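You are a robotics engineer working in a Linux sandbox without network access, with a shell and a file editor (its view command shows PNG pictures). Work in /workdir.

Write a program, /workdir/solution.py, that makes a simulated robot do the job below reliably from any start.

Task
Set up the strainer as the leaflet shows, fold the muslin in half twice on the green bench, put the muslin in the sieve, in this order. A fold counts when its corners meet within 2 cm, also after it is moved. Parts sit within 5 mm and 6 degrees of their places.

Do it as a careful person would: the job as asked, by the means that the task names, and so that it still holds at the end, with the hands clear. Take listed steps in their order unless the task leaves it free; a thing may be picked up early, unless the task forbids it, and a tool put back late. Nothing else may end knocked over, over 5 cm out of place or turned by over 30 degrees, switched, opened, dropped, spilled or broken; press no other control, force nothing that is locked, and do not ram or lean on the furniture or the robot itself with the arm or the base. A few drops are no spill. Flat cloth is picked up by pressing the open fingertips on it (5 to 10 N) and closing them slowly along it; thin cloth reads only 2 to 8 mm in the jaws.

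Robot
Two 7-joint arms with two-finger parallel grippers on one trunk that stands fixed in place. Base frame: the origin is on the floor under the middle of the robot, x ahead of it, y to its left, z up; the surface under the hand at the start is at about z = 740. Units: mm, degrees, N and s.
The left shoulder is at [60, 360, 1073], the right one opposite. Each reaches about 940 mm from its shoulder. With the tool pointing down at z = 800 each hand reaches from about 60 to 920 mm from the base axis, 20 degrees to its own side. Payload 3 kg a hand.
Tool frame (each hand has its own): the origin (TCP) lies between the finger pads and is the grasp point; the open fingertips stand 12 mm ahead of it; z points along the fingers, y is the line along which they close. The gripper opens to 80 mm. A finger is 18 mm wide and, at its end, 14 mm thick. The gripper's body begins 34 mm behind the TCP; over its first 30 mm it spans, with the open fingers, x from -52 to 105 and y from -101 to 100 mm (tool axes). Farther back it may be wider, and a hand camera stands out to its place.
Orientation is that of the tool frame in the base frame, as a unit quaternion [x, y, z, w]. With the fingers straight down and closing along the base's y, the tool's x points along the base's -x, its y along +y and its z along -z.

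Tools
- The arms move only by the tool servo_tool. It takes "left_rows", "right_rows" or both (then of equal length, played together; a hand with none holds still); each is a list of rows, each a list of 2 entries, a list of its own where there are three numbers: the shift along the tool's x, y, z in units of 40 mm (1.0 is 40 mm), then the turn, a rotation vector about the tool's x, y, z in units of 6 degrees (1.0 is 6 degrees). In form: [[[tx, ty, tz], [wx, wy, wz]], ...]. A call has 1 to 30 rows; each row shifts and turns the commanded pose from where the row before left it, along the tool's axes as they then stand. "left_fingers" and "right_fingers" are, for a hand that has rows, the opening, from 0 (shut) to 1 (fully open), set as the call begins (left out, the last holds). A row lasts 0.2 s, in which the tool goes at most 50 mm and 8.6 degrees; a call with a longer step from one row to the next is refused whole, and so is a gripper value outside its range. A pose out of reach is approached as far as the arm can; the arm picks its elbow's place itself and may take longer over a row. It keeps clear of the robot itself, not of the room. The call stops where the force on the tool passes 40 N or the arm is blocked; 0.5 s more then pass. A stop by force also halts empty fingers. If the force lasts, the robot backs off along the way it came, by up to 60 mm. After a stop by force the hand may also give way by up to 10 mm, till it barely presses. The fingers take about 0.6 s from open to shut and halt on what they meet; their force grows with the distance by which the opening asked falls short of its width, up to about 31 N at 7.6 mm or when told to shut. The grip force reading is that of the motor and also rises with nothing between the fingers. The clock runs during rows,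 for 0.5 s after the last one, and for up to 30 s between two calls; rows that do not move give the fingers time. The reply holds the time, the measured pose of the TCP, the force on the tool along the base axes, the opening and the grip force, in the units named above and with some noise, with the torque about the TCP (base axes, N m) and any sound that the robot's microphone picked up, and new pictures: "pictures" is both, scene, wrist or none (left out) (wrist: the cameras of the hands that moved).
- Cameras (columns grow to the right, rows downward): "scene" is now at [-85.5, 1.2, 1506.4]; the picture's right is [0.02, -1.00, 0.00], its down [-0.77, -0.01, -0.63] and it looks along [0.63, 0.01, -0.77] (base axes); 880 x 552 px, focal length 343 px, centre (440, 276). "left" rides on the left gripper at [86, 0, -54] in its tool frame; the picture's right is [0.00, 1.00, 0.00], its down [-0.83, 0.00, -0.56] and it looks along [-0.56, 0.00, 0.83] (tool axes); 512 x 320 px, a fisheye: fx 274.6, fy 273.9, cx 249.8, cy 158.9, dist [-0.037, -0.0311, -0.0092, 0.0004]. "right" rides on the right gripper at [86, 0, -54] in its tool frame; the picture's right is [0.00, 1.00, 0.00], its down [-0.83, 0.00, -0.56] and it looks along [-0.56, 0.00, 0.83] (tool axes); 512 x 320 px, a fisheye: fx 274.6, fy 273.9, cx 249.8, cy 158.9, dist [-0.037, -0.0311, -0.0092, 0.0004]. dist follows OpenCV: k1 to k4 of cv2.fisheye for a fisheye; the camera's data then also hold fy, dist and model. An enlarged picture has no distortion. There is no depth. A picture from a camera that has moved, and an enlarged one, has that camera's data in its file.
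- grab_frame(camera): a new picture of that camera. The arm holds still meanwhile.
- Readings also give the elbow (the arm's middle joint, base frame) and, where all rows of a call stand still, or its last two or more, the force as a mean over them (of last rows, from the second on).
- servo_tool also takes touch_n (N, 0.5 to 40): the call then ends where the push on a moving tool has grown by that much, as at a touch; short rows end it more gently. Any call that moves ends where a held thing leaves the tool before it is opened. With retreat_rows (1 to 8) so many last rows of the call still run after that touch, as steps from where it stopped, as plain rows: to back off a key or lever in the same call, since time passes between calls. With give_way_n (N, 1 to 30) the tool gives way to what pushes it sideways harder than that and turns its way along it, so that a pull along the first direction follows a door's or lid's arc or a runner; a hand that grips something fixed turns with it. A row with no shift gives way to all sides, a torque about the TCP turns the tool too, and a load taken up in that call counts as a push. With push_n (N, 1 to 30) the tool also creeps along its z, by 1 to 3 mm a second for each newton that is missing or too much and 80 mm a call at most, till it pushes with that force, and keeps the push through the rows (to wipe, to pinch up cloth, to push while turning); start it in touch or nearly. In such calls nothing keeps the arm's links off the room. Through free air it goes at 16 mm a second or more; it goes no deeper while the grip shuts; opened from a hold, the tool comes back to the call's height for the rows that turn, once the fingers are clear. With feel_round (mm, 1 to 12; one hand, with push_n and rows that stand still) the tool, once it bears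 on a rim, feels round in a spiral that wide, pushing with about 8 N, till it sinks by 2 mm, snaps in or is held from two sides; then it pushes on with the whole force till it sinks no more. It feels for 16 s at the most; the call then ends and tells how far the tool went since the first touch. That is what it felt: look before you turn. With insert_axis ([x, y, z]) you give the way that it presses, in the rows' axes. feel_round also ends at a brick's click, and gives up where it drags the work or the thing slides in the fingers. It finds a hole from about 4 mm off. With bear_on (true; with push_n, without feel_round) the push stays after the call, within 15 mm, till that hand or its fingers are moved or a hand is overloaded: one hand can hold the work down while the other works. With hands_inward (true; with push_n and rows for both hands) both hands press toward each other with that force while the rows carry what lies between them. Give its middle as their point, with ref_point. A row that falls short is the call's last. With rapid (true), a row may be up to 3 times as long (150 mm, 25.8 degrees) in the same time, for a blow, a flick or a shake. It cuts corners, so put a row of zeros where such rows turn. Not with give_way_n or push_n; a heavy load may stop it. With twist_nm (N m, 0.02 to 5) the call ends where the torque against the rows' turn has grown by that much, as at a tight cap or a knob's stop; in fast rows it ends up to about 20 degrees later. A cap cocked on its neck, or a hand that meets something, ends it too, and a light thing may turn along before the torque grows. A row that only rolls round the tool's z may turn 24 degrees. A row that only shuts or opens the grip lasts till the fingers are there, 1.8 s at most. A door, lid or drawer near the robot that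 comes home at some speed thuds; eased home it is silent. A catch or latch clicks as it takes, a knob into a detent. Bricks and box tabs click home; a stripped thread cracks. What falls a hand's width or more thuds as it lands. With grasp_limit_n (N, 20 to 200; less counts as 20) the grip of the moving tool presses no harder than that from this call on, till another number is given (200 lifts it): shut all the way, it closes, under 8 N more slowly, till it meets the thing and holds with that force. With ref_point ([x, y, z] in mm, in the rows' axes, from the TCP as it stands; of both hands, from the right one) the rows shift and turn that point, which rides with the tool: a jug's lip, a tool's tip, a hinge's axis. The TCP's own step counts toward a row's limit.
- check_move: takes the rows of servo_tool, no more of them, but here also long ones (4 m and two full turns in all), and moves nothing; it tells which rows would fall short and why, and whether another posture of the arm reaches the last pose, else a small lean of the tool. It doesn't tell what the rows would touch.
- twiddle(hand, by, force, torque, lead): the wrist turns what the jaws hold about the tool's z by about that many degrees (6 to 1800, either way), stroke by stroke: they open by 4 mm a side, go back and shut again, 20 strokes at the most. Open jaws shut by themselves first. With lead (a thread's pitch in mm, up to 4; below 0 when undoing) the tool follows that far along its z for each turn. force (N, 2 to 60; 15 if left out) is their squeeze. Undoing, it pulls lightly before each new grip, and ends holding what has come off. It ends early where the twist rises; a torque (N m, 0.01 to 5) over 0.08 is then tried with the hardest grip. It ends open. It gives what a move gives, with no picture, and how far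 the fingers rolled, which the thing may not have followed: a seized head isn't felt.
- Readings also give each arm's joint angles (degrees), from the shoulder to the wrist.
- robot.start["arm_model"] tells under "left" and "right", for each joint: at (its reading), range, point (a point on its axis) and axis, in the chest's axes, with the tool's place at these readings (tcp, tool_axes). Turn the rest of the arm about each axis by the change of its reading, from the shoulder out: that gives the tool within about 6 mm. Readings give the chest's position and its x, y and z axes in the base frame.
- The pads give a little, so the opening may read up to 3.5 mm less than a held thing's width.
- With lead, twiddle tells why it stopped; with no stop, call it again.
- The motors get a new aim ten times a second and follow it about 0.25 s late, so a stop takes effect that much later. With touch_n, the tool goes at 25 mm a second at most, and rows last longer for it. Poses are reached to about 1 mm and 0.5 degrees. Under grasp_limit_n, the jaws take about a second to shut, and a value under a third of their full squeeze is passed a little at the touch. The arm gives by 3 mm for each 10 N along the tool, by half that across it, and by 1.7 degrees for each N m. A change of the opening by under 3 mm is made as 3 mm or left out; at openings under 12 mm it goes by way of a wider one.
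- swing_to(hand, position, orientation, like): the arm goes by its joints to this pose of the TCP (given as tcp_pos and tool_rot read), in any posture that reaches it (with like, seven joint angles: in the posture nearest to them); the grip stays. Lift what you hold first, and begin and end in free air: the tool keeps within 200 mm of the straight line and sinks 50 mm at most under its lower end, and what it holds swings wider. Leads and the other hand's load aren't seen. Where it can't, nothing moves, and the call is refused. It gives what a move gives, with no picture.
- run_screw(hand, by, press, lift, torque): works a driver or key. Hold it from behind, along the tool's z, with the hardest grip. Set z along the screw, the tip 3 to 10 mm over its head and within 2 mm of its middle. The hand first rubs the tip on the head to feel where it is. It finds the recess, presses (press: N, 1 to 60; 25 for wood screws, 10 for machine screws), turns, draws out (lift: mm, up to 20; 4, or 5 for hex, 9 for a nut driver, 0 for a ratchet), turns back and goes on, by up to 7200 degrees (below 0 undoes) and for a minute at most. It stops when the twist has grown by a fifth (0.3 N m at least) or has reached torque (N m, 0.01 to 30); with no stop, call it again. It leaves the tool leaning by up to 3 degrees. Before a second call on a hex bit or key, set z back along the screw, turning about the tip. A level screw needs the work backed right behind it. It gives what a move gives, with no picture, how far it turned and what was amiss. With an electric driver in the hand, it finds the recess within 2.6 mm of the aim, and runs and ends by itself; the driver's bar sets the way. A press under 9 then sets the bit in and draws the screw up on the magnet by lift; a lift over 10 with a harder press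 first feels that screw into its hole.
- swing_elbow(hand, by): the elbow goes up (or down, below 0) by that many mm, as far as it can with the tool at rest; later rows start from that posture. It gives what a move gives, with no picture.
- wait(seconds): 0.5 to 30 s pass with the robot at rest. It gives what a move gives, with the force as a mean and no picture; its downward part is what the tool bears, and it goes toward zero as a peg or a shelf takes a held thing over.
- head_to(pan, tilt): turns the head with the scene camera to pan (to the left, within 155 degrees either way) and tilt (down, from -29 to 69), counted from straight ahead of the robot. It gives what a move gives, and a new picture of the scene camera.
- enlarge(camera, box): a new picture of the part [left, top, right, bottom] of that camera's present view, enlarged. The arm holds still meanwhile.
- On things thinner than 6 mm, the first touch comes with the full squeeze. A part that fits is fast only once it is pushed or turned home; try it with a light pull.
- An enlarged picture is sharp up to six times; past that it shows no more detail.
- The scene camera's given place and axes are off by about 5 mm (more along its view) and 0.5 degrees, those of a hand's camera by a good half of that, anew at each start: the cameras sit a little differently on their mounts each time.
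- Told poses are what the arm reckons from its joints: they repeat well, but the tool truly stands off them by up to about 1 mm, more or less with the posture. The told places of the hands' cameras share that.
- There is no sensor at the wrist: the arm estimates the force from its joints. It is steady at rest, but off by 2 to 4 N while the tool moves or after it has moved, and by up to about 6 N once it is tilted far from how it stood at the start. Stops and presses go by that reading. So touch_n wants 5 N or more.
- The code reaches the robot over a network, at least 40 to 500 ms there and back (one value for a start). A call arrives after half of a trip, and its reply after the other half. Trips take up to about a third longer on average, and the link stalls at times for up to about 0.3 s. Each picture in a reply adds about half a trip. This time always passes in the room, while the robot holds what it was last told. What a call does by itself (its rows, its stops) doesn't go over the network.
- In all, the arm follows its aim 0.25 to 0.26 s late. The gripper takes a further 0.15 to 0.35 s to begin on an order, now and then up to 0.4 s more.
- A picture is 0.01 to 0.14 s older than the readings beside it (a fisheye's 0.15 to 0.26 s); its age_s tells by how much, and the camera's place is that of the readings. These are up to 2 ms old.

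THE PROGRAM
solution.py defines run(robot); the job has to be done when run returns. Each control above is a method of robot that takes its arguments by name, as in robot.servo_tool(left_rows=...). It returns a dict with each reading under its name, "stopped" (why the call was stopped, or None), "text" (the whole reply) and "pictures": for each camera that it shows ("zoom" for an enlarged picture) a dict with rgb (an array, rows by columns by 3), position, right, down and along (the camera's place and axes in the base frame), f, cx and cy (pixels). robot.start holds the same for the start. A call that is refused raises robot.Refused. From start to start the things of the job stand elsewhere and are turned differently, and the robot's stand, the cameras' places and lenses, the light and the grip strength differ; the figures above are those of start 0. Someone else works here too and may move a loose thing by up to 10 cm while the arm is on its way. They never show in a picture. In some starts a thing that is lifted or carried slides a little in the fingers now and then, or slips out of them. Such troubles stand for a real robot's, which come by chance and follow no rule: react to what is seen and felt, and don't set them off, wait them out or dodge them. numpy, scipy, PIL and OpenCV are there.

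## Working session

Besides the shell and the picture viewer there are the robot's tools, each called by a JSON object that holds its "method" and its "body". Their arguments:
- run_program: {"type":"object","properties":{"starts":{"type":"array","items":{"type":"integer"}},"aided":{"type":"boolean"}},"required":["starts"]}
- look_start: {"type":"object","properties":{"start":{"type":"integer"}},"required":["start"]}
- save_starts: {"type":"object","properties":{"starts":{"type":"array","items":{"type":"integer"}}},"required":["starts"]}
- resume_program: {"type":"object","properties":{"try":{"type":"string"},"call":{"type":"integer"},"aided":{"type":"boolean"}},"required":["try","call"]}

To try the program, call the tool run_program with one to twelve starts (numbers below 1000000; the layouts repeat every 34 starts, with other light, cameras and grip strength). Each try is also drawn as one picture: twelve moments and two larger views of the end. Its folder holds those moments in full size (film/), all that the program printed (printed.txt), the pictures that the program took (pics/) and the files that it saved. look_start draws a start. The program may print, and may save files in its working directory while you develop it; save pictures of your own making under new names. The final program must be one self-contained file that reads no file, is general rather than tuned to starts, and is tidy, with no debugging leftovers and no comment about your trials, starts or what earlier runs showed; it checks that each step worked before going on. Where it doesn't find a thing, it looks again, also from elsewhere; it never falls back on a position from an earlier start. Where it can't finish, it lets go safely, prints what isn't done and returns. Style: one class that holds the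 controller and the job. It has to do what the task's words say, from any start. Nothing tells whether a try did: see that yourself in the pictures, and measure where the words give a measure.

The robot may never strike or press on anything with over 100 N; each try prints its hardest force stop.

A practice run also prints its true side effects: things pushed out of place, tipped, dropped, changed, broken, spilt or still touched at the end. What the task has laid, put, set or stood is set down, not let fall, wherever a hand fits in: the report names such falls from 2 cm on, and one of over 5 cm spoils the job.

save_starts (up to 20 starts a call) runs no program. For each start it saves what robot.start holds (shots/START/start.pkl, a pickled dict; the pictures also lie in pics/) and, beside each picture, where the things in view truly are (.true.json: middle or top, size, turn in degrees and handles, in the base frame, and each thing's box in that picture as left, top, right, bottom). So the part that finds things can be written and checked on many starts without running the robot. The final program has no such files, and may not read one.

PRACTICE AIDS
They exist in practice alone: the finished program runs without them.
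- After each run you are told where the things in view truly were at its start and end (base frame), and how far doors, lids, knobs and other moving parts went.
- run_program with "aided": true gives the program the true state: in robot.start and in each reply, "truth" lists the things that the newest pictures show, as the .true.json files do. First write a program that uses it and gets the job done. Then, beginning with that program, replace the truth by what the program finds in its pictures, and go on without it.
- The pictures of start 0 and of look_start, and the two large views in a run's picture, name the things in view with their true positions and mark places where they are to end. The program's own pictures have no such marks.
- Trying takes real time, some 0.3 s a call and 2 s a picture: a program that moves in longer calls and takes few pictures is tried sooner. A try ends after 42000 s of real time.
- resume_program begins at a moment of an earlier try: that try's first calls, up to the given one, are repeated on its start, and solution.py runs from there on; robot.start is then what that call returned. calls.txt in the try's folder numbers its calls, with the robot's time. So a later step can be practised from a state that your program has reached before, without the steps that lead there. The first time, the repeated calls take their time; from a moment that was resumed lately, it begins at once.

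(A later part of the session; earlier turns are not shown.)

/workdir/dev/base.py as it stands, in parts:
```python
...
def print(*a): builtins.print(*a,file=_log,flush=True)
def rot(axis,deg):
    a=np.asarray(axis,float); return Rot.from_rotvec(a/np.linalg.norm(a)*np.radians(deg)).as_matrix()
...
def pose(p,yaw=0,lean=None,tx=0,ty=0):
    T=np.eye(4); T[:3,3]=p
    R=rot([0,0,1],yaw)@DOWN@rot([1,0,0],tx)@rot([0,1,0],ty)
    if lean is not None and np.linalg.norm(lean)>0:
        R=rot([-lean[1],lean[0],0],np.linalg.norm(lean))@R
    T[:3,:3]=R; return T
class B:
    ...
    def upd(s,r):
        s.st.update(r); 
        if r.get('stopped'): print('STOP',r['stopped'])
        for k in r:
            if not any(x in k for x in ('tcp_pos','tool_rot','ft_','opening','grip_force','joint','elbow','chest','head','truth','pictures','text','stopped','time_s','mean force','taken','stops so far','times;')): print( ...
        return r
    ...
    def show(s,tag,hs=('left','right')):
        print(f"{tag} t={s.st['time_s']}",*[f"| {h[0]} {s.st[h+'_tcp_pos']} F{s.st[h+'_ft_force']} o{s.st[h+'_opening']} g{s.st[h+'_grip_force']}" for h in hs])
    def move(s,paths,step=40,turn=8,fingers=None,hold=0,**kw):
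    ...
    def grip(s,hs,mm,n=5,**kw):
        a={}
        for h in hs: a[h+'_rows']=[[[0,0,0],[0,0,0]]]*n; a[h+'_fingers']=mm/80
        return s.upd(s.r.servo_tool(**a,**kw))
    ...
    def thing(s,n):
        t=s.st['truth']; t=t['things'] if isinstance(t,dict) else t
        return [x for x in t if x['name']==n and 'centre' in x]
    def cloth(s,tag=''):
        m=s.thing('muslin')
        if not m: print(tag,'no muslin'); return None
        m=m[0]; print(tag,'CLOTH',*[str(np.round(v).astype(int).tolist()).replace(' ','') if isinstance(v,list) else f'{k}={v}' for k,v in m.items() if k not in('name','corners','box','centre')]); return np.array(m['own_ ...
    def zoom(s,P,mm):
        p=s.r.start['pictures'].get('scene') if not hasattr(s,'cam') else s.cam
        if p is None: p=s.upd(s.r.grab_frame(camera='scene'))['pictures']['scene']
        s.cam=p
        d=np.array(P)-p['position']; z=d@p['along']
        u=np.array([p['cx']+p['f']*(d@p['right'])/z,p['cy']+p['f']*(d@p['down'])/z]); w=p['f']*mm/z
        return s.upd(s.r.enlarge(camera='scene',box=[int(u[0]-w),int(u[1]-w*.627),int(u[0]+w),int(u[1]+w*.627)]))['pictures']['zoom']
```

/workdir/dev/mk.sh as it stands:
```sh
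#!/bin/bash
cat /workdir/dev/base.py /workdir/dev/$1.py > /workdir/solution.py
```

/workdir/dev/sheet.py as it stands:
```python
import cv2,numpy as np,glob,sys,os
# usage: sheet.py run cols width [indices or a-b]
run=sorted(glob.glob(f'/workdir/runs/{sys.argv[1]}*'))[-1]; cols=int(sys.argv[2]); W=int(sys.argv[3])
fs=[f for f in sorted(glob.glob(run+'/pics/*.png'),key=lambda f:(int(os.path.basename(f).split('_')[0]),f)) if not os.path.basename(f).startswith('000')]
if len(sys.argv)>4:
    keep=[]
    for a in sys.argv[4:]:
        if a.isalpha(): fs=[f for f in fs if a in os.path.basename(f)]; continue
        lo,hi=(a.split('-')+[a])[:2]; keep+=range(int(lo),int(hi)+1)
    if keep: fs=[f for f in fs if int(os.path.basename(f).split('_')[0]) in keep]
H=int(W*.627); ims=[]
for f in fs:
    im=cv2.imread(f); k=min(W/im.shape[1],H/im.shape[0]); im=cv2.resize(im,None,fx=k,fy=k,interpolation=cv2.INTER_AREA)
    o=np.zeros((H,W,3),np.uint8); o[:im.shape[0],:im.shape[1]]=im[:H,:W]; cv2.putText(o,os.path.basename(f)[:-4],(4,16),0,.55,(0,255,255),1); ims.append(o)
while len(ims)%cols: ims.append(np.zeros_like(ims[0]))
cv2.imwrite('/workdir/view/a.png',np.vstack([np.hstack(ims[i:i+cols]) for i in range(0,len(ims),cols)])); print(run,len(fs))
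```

```bash
cd /workdir; cut -c1-150 $(ls -d runs/* | tail -1)/log.txt; python3 dev/sheet.py "" 6 300
```

```text
start CLOTH top_z=741.0 [[391,51,741],[422,-270,741],[745,-245,741],[713,76,741]] lies_open=1.0
== 40 38 1 7 [430.  43. 741.]
closed t=14.8 | l [430.3, 41.9, 753.3] F[-1.1, 0.2, 7.3] o2.3 g5.2
lift t=16.3 | l [428.9, 43.1, 774.4] F[0.7, -0.3, 0.1] o2.3 g4.9
 CLOTH top_z=777.0 [[422,56,744],[411,-260,741],[732,-225,741],[680,94,741]] lies_open=0.99
after CLOTH top_z=749.0 [[382,52,741],[411,-263,741],[732,-226,741],[680,93,741]] lies_open=1.0
== 40 38 1 3 [421.  44. 741.]
closed t=29.6 | l [420.4, 42.8, 753.4] F[0.3, -0.3, 2.9] o1.6 g28.0
lift t=30.8 | l [420.4, 43.5, 775.6] F[0.7, 0.2, -0.8] o1.6 g28.1
 CLOTH top_z=783.0 [[416,55,743],[410,-263,741],[731,-222,741],[672,97,741]] lies_open=0.98
after CLOTH top_z=754.0 [[376,52,741],[410,-264,741],[731,-222,741],[673,97,741]] lies_open=1.0
== 40 38 1 14 [415.  44. 741.]
closed t=44.3 | l [416.0, 42.5, 753.0] F[-1.3, 1.3, 13.5] o0.0 g22.3
lift t=45.5 | l [413.5, 46.1, 770.5] F[-0.6, 0.1, -0.9] o0.0 g22.0
 CLOTH top_z=770.0 [[365,35,741],[395,-238,741],[718,-215,741],[668,105,741]] lies_open=0.98
after CLOTH top_z=770.0 [[365,35,741],[395,-238,741],[718,-215,741],[668,105,741]] lies_open=0.98
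== 50 40 1 7 [406.  27. 741.]
closed t=62.6 | l [407.0, 26.7, 753.2] F[-0.4, -0.2, 6.9] o2.3 g4.8
lift t=63.8 | l [405.7, 28.8, 773.6] F[1.1, 0.5, -0.6] o2.3 g4.0
 CLOTH top_z=777.0 [[396,49,743],[396,-243,741],[716,-205,741],[647,111,741]] lies_open=0.96
after CLOTH top_z=762.0 [[374,47,741],[396,-243,741],[716,-205,741],[647,111,741]] lies_open=0.97
== 50 5 1 7 [380.  35. 741.]
closed t=76.1 | l [380.0, 34.3, 755.7] F[0.8, -0.6, 6.0] o2.3 g27.8
lift t=77.4 | l [379.2, 37.4, 773.7] F[0.7, -0.7, 0.3] o2.3 g28.8
 CLOTH top_z=775.0 [[378,38,758],[390,-253,741],[706,-187,741],[614,119,741]] lies_open=0.96
after CLOTH top_z=759.0 [[360,54,741],[391,-253,741],[707,-188,741],[614,120,741]] lies_open=0.97
== 50 -5 1 7 [356.  42. 741.]
closed t=90.0 | l [356.5, 41.3, 753.3] F[1.7, 0.7, 7.2] o2.5 g28.2
lift t=91.1 | l [356.0, 42.1, 774.8] F[1.3, -0.7, -0.3] o2.3 g27.8
 CLOTH top_z=777.0 [[355,45,763],[378,-249,741],[694,-180,741],[590,117,741]] lies_open=0.93
after CLOTH top_z=759.0 [[336,59,745],[378,-249,741],[694,-181,741],[590,117,741]] lies_open=0.95
== 50 9 0 7 [350.  24. 745.]
closed t=109.5 | l [350.8, 22.8, 753.8] F[0.9, 1.4, 7.6] o3.9 g3.8
lift t=111.2 | l [349.5, 24.4, 774.0] F[0.0, 0.6, -1.2] o2.1 g28.6
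 CLOTH top_z=779.0 [[332,30,746],[362,-231,741],[682,-187,741],[590,117,741]] lies_open=0.91
after CLOTH top_z=763.0 [[329,67,741],[362,-231,741],[683,-188,741],[590,117,741]] lies_open=0.93
== 70 9 0 7 [343.  21. 741.]
closed t=127.7 | l [343.3, 20.6, 753.1] F[-0.4, 1.2, 6.8] o2.8 g4.8
lift t=128.9 | l [343.3, 21.4, 775.0] F[1.0, 0.8, -0.5] o2.5 g4.0
 CLOTH top_z=782.0 [[333,28,746],[328,-200,741],[650,-196,741],[590,116,741]] lies_open=0.88
after CLOTH top_z=763.0 [[329,78,741],[329,-206,741],[652,-198,741],[590,116,741]] lies_open=0.92
/workdir/runs/006_start8 24
```

View /workdir/view/a.png

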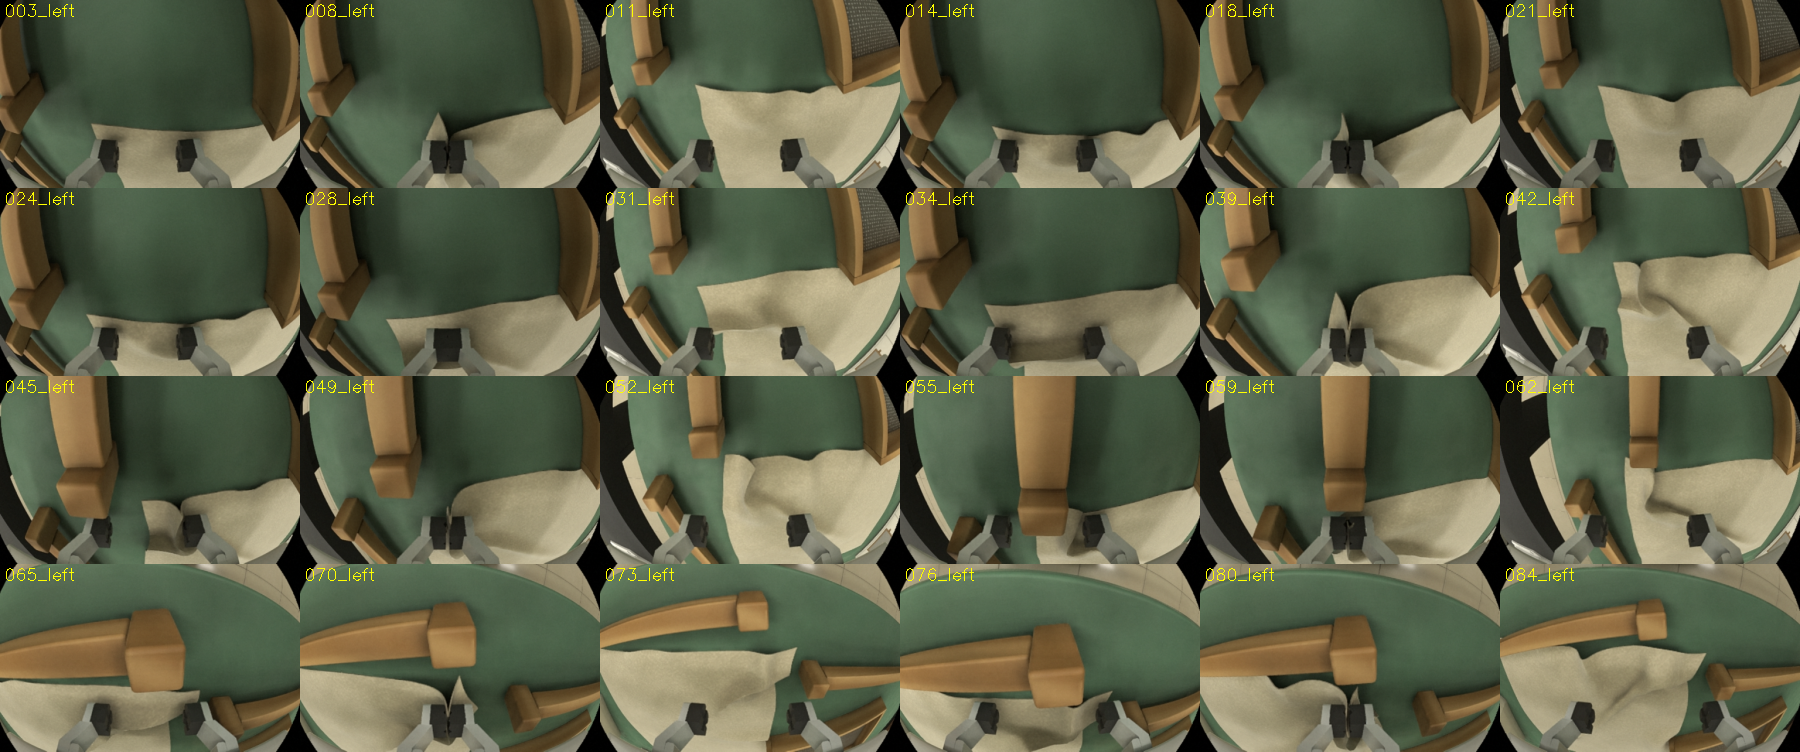

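```bash
cd /workdir && cat > dev/col.py <<'E'
import pickle,json,numpy as np,cv2
np.set_printoptions(precision=2,suppress=True,linewidth=200)
def proj(p,P):
    d=np.array(P,float)-p['position']; c=np.stack([d@p['right'],d@p['down'],d@p['along']],-1)
    if 'dist' in p:
        r=np.hypot(c[:,0],c[:,1]); t=np.arctan2(r,c[:,2]); k=p['dist']; td=t*(1+k[0]*t**2+k[1]*t**4+k[2]*t**6+k[3]*t**8)
        td[t>0.9]=10
        return np.stack([p['cx']+p['f']*td*c[:,0]/r,p['cy']+p['fy']*td*c[:,1]/r],-1)
    return np.stack([p['cx']+p['f']*c[:,0]/c[:,2],p['cy']+p['f']*c[:,1]/c[:,2]],-1)
def loc(t,pts):
    a=np.radians(t['yaw']); R=np.array([[np.cos(a),-np.sin(a),0],[np.sin(a),np.cos(a),0],[0,0,1]])
    return np.array(pts)@R.T+t.get('centre',t.get('top'))
res={}
for s in range(34):
    d=pickle.load(open(f'shots/{s}/start.pkl','rb'))
    T=json.load(open(f'shots/{s}/pics/000_scene.true.json'))['things']
    g=np.linspace(-1,1,15); G=np.array([(a,b,0) for a in g for b in g])
    pts={'bench':loc(T[6],G*[650,320,0]),'tub':loc(T[0],G*[100,100,0]+[0,0,37]),'bearer':np.vstack([loc(T[i],G*[110,3,0]+[0,0,9]) for i in (1,2,3)]),'mesh':loc(T[4],G*[60,60,0]-[0,0,14]),'frame':np.vstack([loc(T[4],G*[110,1,0]+[0,e*112,17]) for e in(1,-1)]),'cloth':G*80+T[5]['centre']}
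    for cam,p in d['pictures'].items():
        im=cv2.GaussianBlur(p['rgb'].astype(np.float32),(0,0),.6)+4
        o={}
        for k,P in pts.items():
            u=proj(p,P).round().astype(int); ok=(u[:,0]>=0)&(u[:,1]>=0)&(u[:,0]<im.shape[1])&(u[:,1]<im.shape[0])
            if ok.mean()<(.2 if k=='bench' else .9): continue
            c=im[u[ok,1],u[ok,0]]; f=np.stack([np.log(c[:,0]/c[:,1]),np.log(c[:,2]/c[:,1]),np.log(c[:,1])],1)
            if k=='bench': f=f[f[:,0]+f[:,1]<-.45]
            o[k]=np.median(f,0)
        for k in o: res.setdefault((cam=='scene',k),[]).append(o[k]-(o['bench'] if k!='bench' else 0))
for k,v in sorted(res.items()):
    v=np.array(v); print(k,len(v),'med',np.median(v,0),'sd',v.std(0),'min',v.min(0),'max',v.max(0))
print({(p['f'],p['cx'],p['cy'],tuple(p['dist'])) .__repr__() for s in range(3) for c,p in pickle.load(open(f'shots/{s}/start.pkl','rb'))['pictures'].items() if c!='scene'})
from scipy.spatial.transform import Rotation as R
for s in range(4):
    d=pickle.load(open(f'shots/{s}/start.pkl','rb'))
    for h in('left','right'):
        r=R.from_quat(d[h+'_tool_rot']).as_matrix(); p=d['pictures'][h]; print(r.T@(p['position']-d[h+'_tcp_pos']),100*r.T@p['along'])
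E
python3 dev/col.py
```

```text
(False, 'bearer') 1 med [ 0.48 -0.19  0.14] sd [0. 0. 0.] min [ 0.48 -0.19  0.14] max [ 0.48 -0.19  0.14]
(False, 'bench') 68 med [-0.25 -0.24  4.72] sd [0.03 0.04 0.1 ] min [-0.33 -0.33  4.43] max [-0.15 -0.16  4.93]
(False, 'cloth') 61 med [0.32 0.03 0.29] sd [0.01 0.01 0.08] min [0.3  0.02 0.13] max [0.34 0.06 0.49]
(False, 'frame') 29 med [ 0.45 -0.16  0.22] sd [0.02 0.02 0.1 ] min [ 0.39 -0.2  -0.1 ] max [ 0.48 -0.11  0.45]
(False, 'mesh') 35 med [ 0.28  0.12 -0.22] sd [0.01 0.01 0.06] min [ 0.27  0.1  -0.3 ] max [0.3  0.15 0.  ]
(False, 'tub') 31 med [0.3  0.09 0.39] sd [0.01 0.01 0.04] min [0.29 0.08 0.29] max [0.32 0.1  0.47]
(True, 'bearer') 34 med [ 0.47 -0.17  0.15] sd [0.12 0.05 0.14] min [ 0.04 -0.22 -0.29] max [0.51 0.01 0.28]
(True, 'bench') 34 med [-0.26 -0.24  4.73] sd [0.04 0.04 0.06] min [-0.32 -0.35  4.62] max [-0.11 -0.17  4.86]
(True, 'cloth') 34 med [0.32 0.04 0.27] sd [0.01 0.01 0.08] min [0.31 0.02 0.13] max [0.34 0.05 0.45]
(True, 'frame') 34 med [ 0.45 -0.15 -0.02] sd [0.08 0.08 0.23] min [ 0.14 -0.33 -0.47] max [0.51 0.01 0.32]
(True, 'mesh') 34 med [ 0.29  0.11 -0.26] sd [0.01 0.   0.04] min [ 0.27  0.1  -0.32] max [ 0.3   0.12 -0.18]
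(True, 'tub') 34 med [0.31 0.09 0.39] sd [0.01 0.02 0.06] min [0.27 0.07 0.12] max [0.33 0.16 0.45]
{'(274.6, 249.8, 158.9, (np.float64(-0.037), np.float64(-0.0311), np.float64(-0.0092), np.float64(0.0004)))'}
[ 85.09  -0.77 -54.47] [-56.18   0.2   82.72]
[ 86.9  -0.7 -54.1] [-56.28   0.06  82.66]
[ 85.   -0.7 -54.3] [-56.16  -0.1   82.74]
[ 87.21  -0.43 -53.73] [-56.29  -0.17  82.65]
[ 85.1  -0.7 -54.3] [-56.36   0.02  82.61]
[ 87.   -0.3 -54. ] [-56.33   0.05  82.63]
[ 85.   -0.8 -54.5] [-56.26  -0.08  82.68]
[ 87.   -0.5 -53.8] [-56.24  -0.01  82.68]
```

```bash
cd /workdir && cat > dev/e3.py <<'E'
def run(robot):
    s=B(robot); h='left'; rec=[]
    def keep(tag,p): rec.append((tag,p,{k:v for k,v in s.st.items() if k!='pictures'}))
    sv=s.thing('sieve')[0]; bs=s.thing('wooden bearer'); tub=s.thing('straining tub')[0]
    r=s.move({'right':pose([330,-720,1120],-50),'left':pose([330,720,1120],50)},pictures='scene'); keep('park',r['pictures']['scene'])
    keep('tub',s.zoom(tub['centre'],240)); keep('sieve',s.zoom(sv['centre'],220)); keep('bearer',s.zoom(bs[1]['centre'],160))
    # hand seen square on
    for yaw in (0,-90,-180,90):
        s.move({h:pose([450,100,1130],0,lean=[-15,0])})
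        if abs(yaw)>100: s.move({h:pose([450,100,1130],yaw/2,lean=[-15,0])})
        s.move({h:pose([450,100,1130],yaw,lean=[-15,0])}); keep('hand',s.zoom([450,130,1230],300))
        if abs(yaw)>100: s.move({h:pose([450,100,1130],yaw/2,lean=[-15,0])})
    # sieve
    a=(sv['yaw']+45)%90-45; n=rot([0,0,1],a)@[-1,0,0]; p=np.array(sv['centre'])+n*112.5
    at=lambda z:{h:pose([*p[:2],z],a-90)}
    s.move(at(900),fingers=40); s.move(at(780)); s.move(at(762),touch_n=8,pictures='wrist'); s.show('at sieve',[h])
    s.grip([h],0); s.show('closed',[h]); r=s.move(at(830),step=15,pictures='wrist',hold=3); s.show('lift',[h]); print(s.thing('sieve'),s.st[h+'_ft_torque'])
    keep('held',r['pictures'][h])
    s.upd(robot.wait(seconds=6)); s.zoom(sv['centre'],260); print(s.thing('sieve'))
    s.move(at(775),step=15); s.move(at(760),touch_n=6); s.show('down',[h]); s.grip([h],40); s.move(at(900),pictures='wrist'); print(s.thing('sieve'))
    h='right'; b=bs[2]; a=b['yaw']%180; u=rot([0,0,1],a)@[-1,0,0]; p=np.array(b['centre'])+u*55
    at=lambda z:{h:pose([*p[:2],z],a)}
    s.move(at(900),fingers=40,pictures='wrist'); s.move(at(785)); s.move(at(762),touch_n=8); s.grip([h],0); s.show('closed',[h])
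    r=s.move(at(870),step=20,pictures='wrist',hold=3); s.show('lift',[h]); print(s.thing('wooden bearer')[-1]); keep('heldb',r['pictures'][h])
    a=tub['yaw']%180; u=rot([0,0,1],a)@[-1,0,0]; p=np.array(tub['centre'])+u*55
    s.move(at(870)); r=s.move(at(850),pictures='wrist'); keep('hover',r['pictures'][h]); s.show('hover',[h]); print(s.thing('wooden bearer')[-1],tub)
    s.zoom(tub['centre'],260)
    s.move(at(845));s.show('hover',[h]); s.move(at(810),touch_n=6,pictures='wrist'); s.show('down',[h]); s.grip([h],34); s.move(at(950),pictures='wrist'); print(s.thing('wooden bearer')[-1],s.thing('straining tub'))
    pickle.dump(rec,open('rec.pkl','wb'))
E
dev/mk.sh e3
```

```text
(no output)
```

{"method": "run_program", "body": {"starts": [12], "aided": true}}

```text
start 12: the program crashed; ended at 11 s after 7 calls; force stops 0; side effects: none; picture: runs/007_start12/film.png
truly, at the start (base frame, mm): straining tub middle [716.0, -398.0, 777.0], turned 105.0 degrees; wooden bearer middle [519.0, 478.0, 759.0], turned 86.0 degrees; wooden bearer middle [440.0, 101.0, 759.0], turned -93.0 degrees; wooden bearer middle [458.0, -279.0, 759.0], turned -89.0 degrees; sieve middle [716.0, 393.0, 758.0], turned -89.0 degrees; muslin middle [617.0, 53.0, 750.0], its own corners [[467.0, 148.0, 741.0], [524.0, -87.0, 741.0], [734.0, -44.0, 741.0], [709.0, 202.0, 741.0]], 57% lying open; green bench top [720.0, 50.0, 740.0], turned -90.0 degrees; sieve top [716.0, 393.0, 744.0], turned -89.0 degrees; leaflet middle [895.0, -9.0, 873.0], turned -97.0 degrees
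truly, at the end (base frame, mm): straining tub middle [716.0, -398.0, 777.0], turned 105.0 degrees; wooden bearer middle [519.0, 478.0, 759.0], turned 86.0 degrees; wooden bearer middle [440.0, 101.0, 759.0], turned -93.0 degrees; wooden bearer middle [458.0, -279.0, 759.0], turned -89.0 degrees; sieve middle [716.0, 393.0, 758.0], turned -89.0 degrees; muslin middle [617.0, 53.0, 750.0], its own corners [[467.0, 148.0, 741.0], [524.0, -87.0, 741.0], [734.0, -44.0, 741.0], [709.0, 202.0, 741.0]], 57% lying open; green bench top [720.0, 50.0, 740.0], turned -90.0 degrees; sieve top [716.0, 393.0, 744.0], turned -89.0 degrees
Traceback (most recent call last):
  File "solution.py", line 88, in run
    s.move({h:pose([450,100,1130],yaw,lean=[-15,0])}); keep('hand',s.zoom([450,130,1230],300))
                                                                   ~~~~~~^^^^^^^^^^^^^^^^^^^^
  File "solution.py", line 77, in zoom
    return s.upd(s.r.enlarge(camera='scene',box=[int(u[0]-w),int(u[1]-w*.627),int(u[0]+w),int(u[1]+w*.627)]))['pictures']['zoom']
                 ~~~~~~~~~~~^^^^^^^^^^^^^^^^^^^^^^^^^^^^^^^^^^^^^^^^^^^^^^^^^^^^^^^^^^^^^^^^^^^^^^^^^^^^^^^^
Refused: -9 is not a number from 0 to 552
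```

```bash
cd /workdir; cut -c1-260 $(ls -d runs/* | tail -1)/log.txt; python3 dev/sheet.py "" 4 440
```

```text
/workdir/runs/007_start12 4
```

View /workdir/view/a.png

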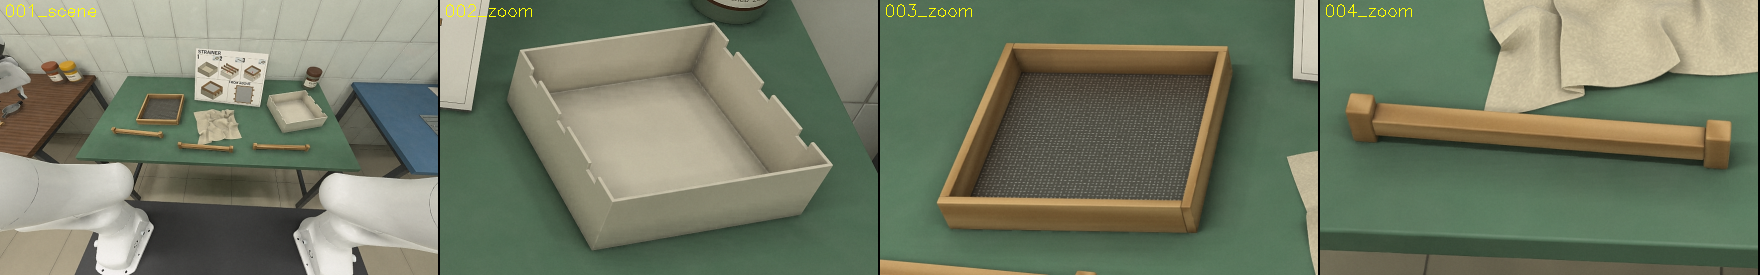

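```bash
cd /workdir && sed -i 's/box=\[int(u\[0\]-w),int(u\[1\]-w\*.627),int(u\[0\]+w),int(u\[1\]+w\*.627)\]/box=[max(0,int(u[0]-w)),max(0,int(u[1]-w*.627)),min(880,int(u[0]+w)),min(552,int(u[1]+w*.627))]/' dev/base.py && sed -i 's/\[330,-720,1120\],-50/[300,-640,1120],-45/; s/\[330,720,1120\],50/[300,640,1120],45/' dev/e3.py && dev/mk.sh e3
```

```text
(no output)
```

{"method": "run_program", "body": {"starts": [12], "aided": true}}

```text
start 12: the program ran to its end; ended at 86 s after 41 calls; force stops 0; side effects: none; picture: runs/008_start12/film.png
truly, at the start (base frame, mm): straining tub middle [716.0, -398.0, 777.0], turned 105.0 degrees; wooden bearer middle [519.0, 478.0, 759.0], turned 86.0 degrees; wooden bearer middle [440.0, 101.0, 759.0], turned -93.0 degrees; wooden bearer middle [458.0, -279.0, 759.0], turned -89.0 degrees; sieve middle [716.0, 393.0, 758.0], turned -89.0 degrees; muslin middle [617.0, 53.0, 750.0], its own corners [[467.0, 148.0, 741.0], [524.0, -87.0, 741.0], [734.0, -44.0, 741.0], [709.0, 202.0, 741.0]], 57% lying open; green bench top [720.0, 50.0, 740.0], turned -90.0 degrees; sieve top [716.0, 393.0, 744.0], turned -89.0 degrees; leaflet middle [895.0, -9.0, 873.0], turned -97.0 degrees
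truly, at the end (base frame, mm): straining tub middle [716.0, -398.0, 777.0], turned 105.0 degrees; wooden bearer middle [519.0, 478.0, 759.0], turned 86.0 degrees; wooden bearer middle [440.0, 101.0, 759.0], turned -93.0 degrees; wooden bearer middle [716.0, -398.0, 814.0], turned -75.0 degrees; sieve middle [718.0, 392.0, 758.0], turned -89.0 degrees; muslin middle [617.0, 53.0, 750.0], its own corners [[467.0, 148.0, 741.0], [524.0, -87.0, 741.0], [734.0, -44.0, 741.0], [709.0, 202.0, 741.0]], 57% lying open; green bench top [720.0, 50.0, 740.0], turned -90.0 degrees; sieve top [718.0, 392.0, 744.0], turned -89.0 degrees; clove canister middle [1005.0, -560.0, 803.0], turned -81.0 degrees
```

```bash
cd /workdir; cut -c1-260 $(ls -d runs/* | tail -1)/log.txt; python3 dev/sheet.py "" 4 440 1 5-100
```

```text
at sieve t=43.8 | l [603.7, 391.1, 761.5] F[-0.9, -0.1, -0.7] o39.9 g0.0
closed t=46.1 | l [603.4, 391.2, 761.1] F[-0.7, -0.9, -0.8] o9.1 g34.8
lift t=48.4 | l [603.2, 391.8, 831.0] F[0.1, 0.5, -3.0] o9.1 g33.6
[{'name': 'sieve', 'centre': [717.0, 392.0, 827.0], 'size': [236.0, 236.0, 36.0], 'yaw': -89.0, 'tilt': 1, 'foot_top_z': [807.0, 846.0]}] [-0.24, 0.16, -0.24]
[{'name': 'sieve', 'centre': [717.0, 392.0, 827.0], 'size': [236.0, 236.0, 36.0], 'yaw': -89.0, 'tilt': 1, 'foot_top_z': [807.0, 846.0]}]
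down t=58.5 | l [603.1, 390.6, 761.0] F[-0.9, 0.8, 0.9] o9.1 g34.0
[{'name': 'sieve', 'centre': [718.0, 392.0, 758.0], 'size': [236.0, 236.0, 36.0], 'yaw': -89.0, 'tilt': 0, 'foot_top_z': [740.0, 776.0]}]
closed t=72.4 | r [459.2, -333.6, 762.3] F[-0.8, -1.0, 1.7] o17.8 g34.1
lift t=74.9 | r [458.2, -333.6, 869.7] F[0.0, -0.8, -1.5] o17.8 g34.0
{'name': 'wooden bearer', 'centre': [457.0, -279.0, 866.0], 'size': [279.0, 18.0, 38.0], 'yaw': -89.0, 'tilt': 1, 'foot_top_z': [845.0, 886.0]}
hover t=78.3 | r [730.6, -450.8, 851.3] F[0.2, 0.5, -1.2] o17.8 g34.2
{'name': 'wooden bearer', 'centre': [717.0, -398.0, 848.0], 'size': [279.0, 18.0, 38.0], 'yaw': -75.0, 'tilt': 1, 'foot_top_z': [827.0, 868.0]} {'name': 'straining tub', 'centre': [716.0, -398.0, 777.0], 'size': [240.0, 240.0, 75.0], 'yaw': 105.0, 'tilt': 0, '
hover t=79.7 | r [730.4, -451.2, 845.2] F[0.0, 0.2, -2.2] o17.8 g33.6
STOP stopped in row 1 (right hand): the force on the tool changed by as much as was asked; the commanded pose now lies on the row's line, as far along as the tool got
down t=82.0 | r [729.6, -451.2, 817.4] F[-0.4, -1.2, -1.7] o17.8 g33.8
{'name': 'wooden bearer', 'centre': [716.0, -398.0, 814.0], 'size': [279.0, 18.0, 38.0], 'yaw': -75.0, 'tilt': 0, 'foot_top_z': [795.0, 833.0]} [{'name': 'straining tub', 'centre': [716.0, -398.0, 777.0], 'size': [240.0, 240.0, 75.0], 'yaw': 105.0, 'tilt': 0, 
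/workdir/runs/008_start12 15
```

View /workdir/view/a.png

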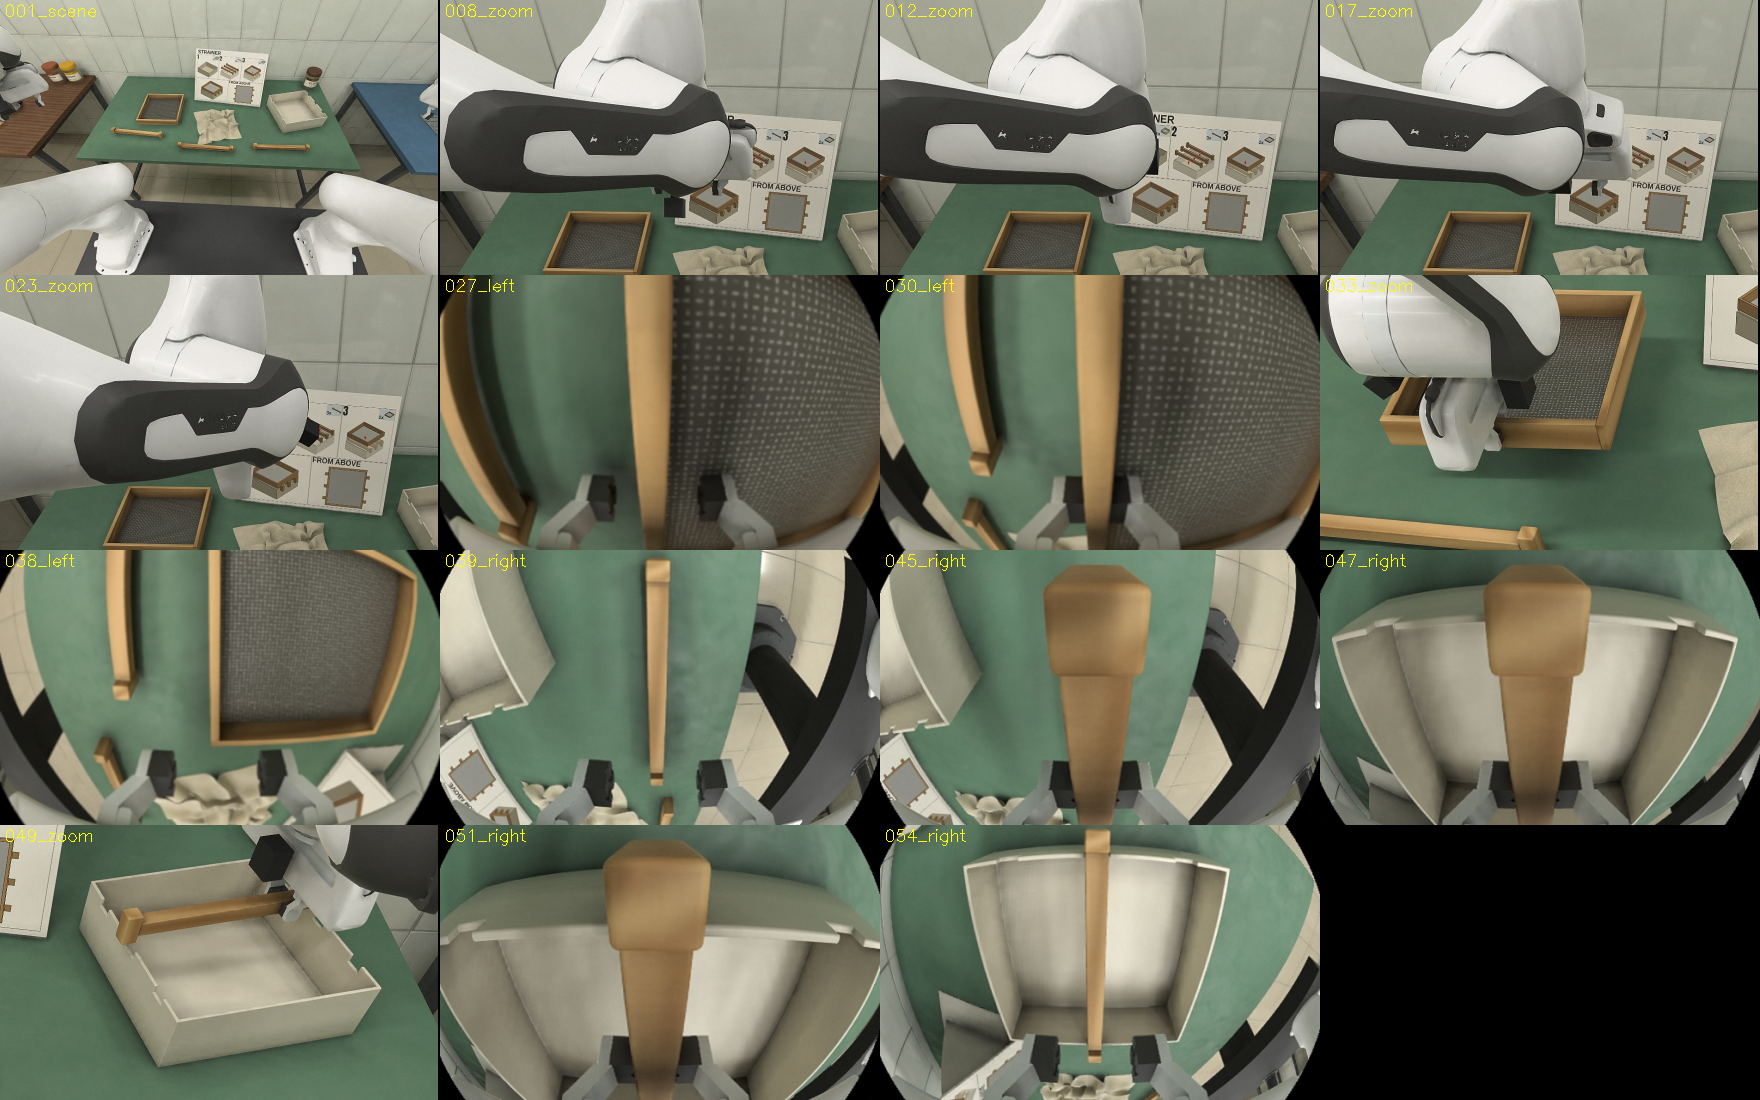

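```bash
cd /workdir && cat > dev/e4.py <<'E'
def run(robot):
    s=B(robot)
    PARK={'right':pose([300,-640,1120],-45),'left':pose([300,640,1120],45)}
    s.move(PARK,pictures='scene')
    sv=s.thing('sieve')[0]; bs=s.thing('wooden bearer'); tub=s.thing('straining tub')[0]
    front=[t for t in s.st['truth'] if t['name']=='green bench'][0]['top'][0]-350
    d=lambda a:rot([0,0,1],a)@[1,0,0]
    def pp(h,p,a,q,b,z,zc):
        s.move({h:[pose([*p[:2],930],a),pose([*p[:2],790],a)]},fingers=40); s.move({h:pose([*p[:2],762],a)},step=10); s.grip([h],0)
        s.move({h:[pose([*p[:2],zc],a),pose([*q[:2],zc],b),pose([*q[:2],z+28],b)]},step=30); s.move({h:pose([*q[:2],z+24],b)})
        s.move({h:pose([*q[:2],z-4],b)},touch_n=6); s.show('down',[h]); s.grip([h],34); s.move({h:pose([*q[:2],950],b)})
    ta=tub['yaw']%180
    for k,b in zip((1,0,-1),bs[::-1]):
        a=b['yaw']%180; c=np.array(b['centre'])
        if c[1]>150:
            n=np.array([front+35,0,0]); pp('left',c,a-180,n,-90,762,800); s.move({'left':PARK['left']}); c,a=n,90
        pp('right',c-d(a)*55,a,tub['centre']-d(ta)*55+d(ta-90)*75*k,ta,817,875)
    a=(sv['yaw']+45)%90-45; n=np.array([front+130,290,0])
    pp('left',sv['centre']-d(a)*112.5,a-90,n-d(0)*112.5,-90,762,800); s.move({'left':PARK['left']})
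    ta=(ta+45)%90-45
    pp('right',n-d(90)*112.5,0,tub['centre']-d(ta)*112.5,ta-90,845,900)
    s.move(PARK,pictures='scene')
E
dev/mk.sh e4
```

```text
(no output)
```

{"method": "run_program", "body": {"starts": [10], "aided": true}}

```text
start 10: the program ran to its end; ended at 141 s after 52 calls; force stops 0; side effects: none; picture: runs/009_start10/film.png
truly, at the start (base frame, mm): straining tub middle [751.0, -448.0, 777.0], turned 117.0 degrees; wooden bearer middle [489.0, 422.0, 759.0], turned 81.0 degrees; wooden bearer middle [438.0, -5.0, 759.0], turned -91.0 degrees; wooden bearer middle [517.0, -384.0, 759.0], turned 81.0 degrees; sieve middle [687.0, 338.0, 758.0], turned 10.0 degrees; muslin middle [667.0, 3.0, 750.0], its own corners [[517.0, 98.0, 741.0], [574.0, -137.0, 741.0], [784.0, -94.0, 741.0], [759.0, 152.0, 741.0]], 57% lying open; green bench top [770.0, 0.0, 740.0], turned -90.0 degrees; sieve top [687.0, 338.0, 744.0], turned 10.0 degrees
truly, at the end (base frame, mm): straining tub middle [751.0, -448.0, 777.0], turned 117.0 degrees; wooden bearer middle [688.0, -479.0, 819.0], turned 118.0 degrees; wooden bearer middle [752.0, -447.0, 819.0], turned -63.0 degrees; wooden bearer middle [817.0, -414.0, 819.0], turned 117.0 degrees; sieve middle [773.0, 363.0, 758.0], turned 10.0 degrees; muslin middle [667.0, 3.0, 750.0], its own corners [[517.0, 98.0, 741.0], [574.0, -137.0, 741.0], [784.0, -94.0, 741.0], [759.0, 152.0, 741.0]], 57% lying open; green bench top [770.0, 0.0, 740.0], turned -90.0 degrees; sieve top [773.0, 363.0, 744.0], turned 10.0 degrees
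```

```bash
cd /workdir; R=$(ls -d runs/* | tail -1); cut -c1-130 $R/log.txt; tail -1 $R/calls.txt
```

```text
STOP stopped in row 1 (right hand): the force on the tool changed by as much as was asked; the commanded pose now lies on the row'
down t=20.5 | r [842.9, -462.5, 824.4] F[1.1, 3.0, 0.6] o17.9 g41.9
STOP stopped in row 1 (right hand): the force on the tool changed by as much as was asked; the commanded pose now lies on the row'
down t=41.3 | r [776.3, -496.8, 825.4] F[-1.1, 2.2, -0.4] o17.5 g41.9
STOP stopped in row 1 (left hand): the force on the tool changed by as much as was asked; the commanded pose now lies on the row's
down t=61.6 | l [455.1, -0.1, 761.6] F[-0.1, 1.4, 0.1] o17.9 g41.4
STOP stopped in row 1 (right hand): the force on the tool changed by as much as was asked; the commanded pose now lies on the row'
down t=87.4 | r [709.6, -530.8, 827.3] F[0.1, 1.0, -0.6] o17.5 g42.1
down t=105.4 | l [436.8, 289.9, 758.5] F[-2.0, -0.5, 2.3] o0.0 g32.9
down t=134.2 | r [651.1, -499.2, 841.1] F[-0.5, -0.2, 1.2] o0.0 g29.2
52 140.8 s servo_tool
```

```bash
cd /workdir && cat >> dev/base.py <<'E'
PARK={'right':pose([300,-640,1120],0),'left':pose([300,640,1120],0)}
H=['left','right']; SG={'left':1,'right':-1}
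def dirv(a): return rot([0,0,1],a)@[1.,0,0]
def ang(v): return np.degrees(np.arctan2(v[1],v[0]))
def unit(v): v=np.array([v[0],v[1],0.]); return v/np.linalg.norm(v)
def up(T,z): T=T.copy(); T[2,3]+=z; return T
def pinch(s,P,op=46,F=5):
    s.move({h:up(T,100) for h,T in P.items()},fingers=op); s.move({h:up(T,10) for h,T in P.items()}); s.move({h:up(T,5) for h,T in P.items()},pictures='wrist')
    s.grip(list(P),op,n=4,push_n=F); s.grip(list(P),0,n=4,push_n=F); s.grip(list(P),0,n=2); s.show('pinched',list(P))
E
cat > dev/e5.py <<'E'
def run(robot):
    s=B(robot); c=s.cloth('start')
    ey=unit(c[0]-c[1]); ex=np.cross(ey,[0,0,1]); a=ang(ex)
    P={'left':pose([*(c[0]-ey*18+ex*36)[:2],752],a-90),'right':pose([*(c[1]+ey*14+ex*36)[:2],752],a+90)}
    pinch(s,P)
    s.move({h:up(T,40) for h,T in P.items()},step=15,pictures='wrist'); s.show('lift'); s.cloth()
    def at(x,z,w=140,y=20): return {h:pose([x,y+SG[h]*w,752+z],-SG[h]*90) for h in H}
    def go(pts,**k): s.move({h:[at(*p)[h] for p in pts] for h in H},**k)
    go([(600,150,125),(600,320,135),(470,320)],step=20); s.zoom([470,20,900],330); s.cloth('hang'); s.show('')
    go([(480,270),(540,250),(620,210)],step=12); s.zoom([560,20,800],300); c=s.cloth('trail')
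    x0=c[2:,0].mean()
    go([(x0+165,150)],step=12); s.zoom([560,20,800],300); c=s.cloth('half'); x0=c[2:,0].mean()
    go([(x0+160,125),(x0+120,105),(x0+80,75),(x0+50,35),(x0+35,12)],step=10,pictures='wrist'); s.zoom([560,20,800],300); c=s.cloth('down')
    s.grip(H,50,n=5,pictures='wrist'); s.cloth('open')
    s.move({h:up(s.T(h),130) for h in H},pictures='wrist'); s.move(PARK); s.zoom([x0+80,20,740],230); s.cloth('end')
E
dev/mk.sh e5
```

```text
(no output)
```

{"method": "resume_program", "body": {"try": "009_start10", "call": 52, "aided": true}}

```text
start 10: the program ran to its end; ended at 188 s after 19 calls; force stops 0; side effects: none; picture: runs/010_start10/film.png
truly, at the start (base frame, mm): straining tub middle [751.0, -448.0, 777.0], turned 117.0 degrees; wooden bearer middle [489.0, 422.0, 759.0], turned 81.0 degrees; wooden bearer middle [438.0, -5.0, 759.0], turned -91.0 degrees; wooden bearer middle [517.0, -384.0, 759.0], turned 81.0 degrees; sieve middle [687.0, 338.0, 758.0], turned 10.0 degrees; muslin middle [667.0, 3.0, 750.0], its own corners [[517.0, 98.0, 741.0], [574.0, -137.0, 741.0], [784.0, -94.0, 741.0], [759.0, 152.0, 741.0]], 57% lying open; green bench top [770.0, 0.0, 740.0], turned -90.0 degrees; sieve top [687.0, 338.0, 744.0], turned 10.0 degrees
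truly, at the end (base frame, mm): straining tub middle [751.0, -448.0, 777.0], turned 117.0 degrees; wooden bearer middle [688.0, -479.0, 819.0], turned 118.0 degrees; wooden bearer middle [752.0, -447.0, 819.0], turned -63.0 degrees; wooden bearer middle [817.0, -414.0, 819.0], turned 117.0 degrees; sieve middle [773.0, 363.0, 758.0], turned 10.0 degrees; muslin middle [661.0, 23.0, 746.0], its own corners [[610.0, 177.0, 741.0], [621.0, -141.0, 741.0], [570.0, -119.0, 741.0], [618.0, 201.0, 741.0]], 49% lying open; green bench top [770.0, 0.0, 740.0], turned -90.0 degrees; sieve top [773.0, 363.0, 744.0], turned 10.0 degrees
```

```bash
cd /workdir; R=$(ls -d runs/* | tail -1); cut -c1-160 $R/log.txt; tail -1 $R/calls.txt; python3 dev/sheet.py "" 4 440
```

```text
start CLOTH top_z=776.0 [[517,98,741],[574,-137,741],[784,-94,741],[759,152,741]] lies_open=0.57
pinched t=156.3 | l [556.0, 88.6, 753.7] F[1.1, -0.9, 4.1] o2.5 g41.8 | r [605.7, -113.8, 752.4] F[-2.7, 0.2, 7.0] o1.8 g30.2
lift t=158.4 | l [555.9, 89.7, 790.1] F[0.7, 0.0, -1.9] o2.5 g42.0 | r [605.5, -115.6, 790.6] F[-1.3, 1.2, -2.1] o1.8 g30.4
 CLOTH top_z=794.0 [[547,107,760],[609,-130,760],[791,-96,741],[751,161,741]] lies_open=0.6
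hang CLOTH top_z=1077.0 [[459,178,1046],[458,-136,1044],[459,-117,798],[464,196,846]] lies_open=0.18
 t=164.0 | l [471.4, 159.6, 1072.2] F[-1.1, -0.3, 0.9] o2.5 g42.3 | r [468.5, -120.4, 1071.2] F[0.3, 0.2, 0.1] o1.8 g30.6
trail CLOTH top_z=967.0 [[606,178,937],[609,-136,936],[525,-112,741],[597,200,743]] lies_open=0.31
half CLOTH top_z=906.0 [[713,177,875],[714,-136,874],[563,-114,741],[625,201,741]] lies_open=0.53
down CLOTH top_z=775.0 [[614,179,742],[620,-135,741],[561,-113,741],[619,202,741]] lies_open=0.48
open CLOTH top_z=773.0 [[610,177,741],[628,-139,745],[570,-119,741],[618,201,741]] lies_open=0.49
end CLOTH top_z=774.0 [[610,177,741],[621,-141,741],[570,-119,741],[618,201,741]] lies_open=0.49
71 187.9 s enlarge
/workdir/runs/010_start10 16
```

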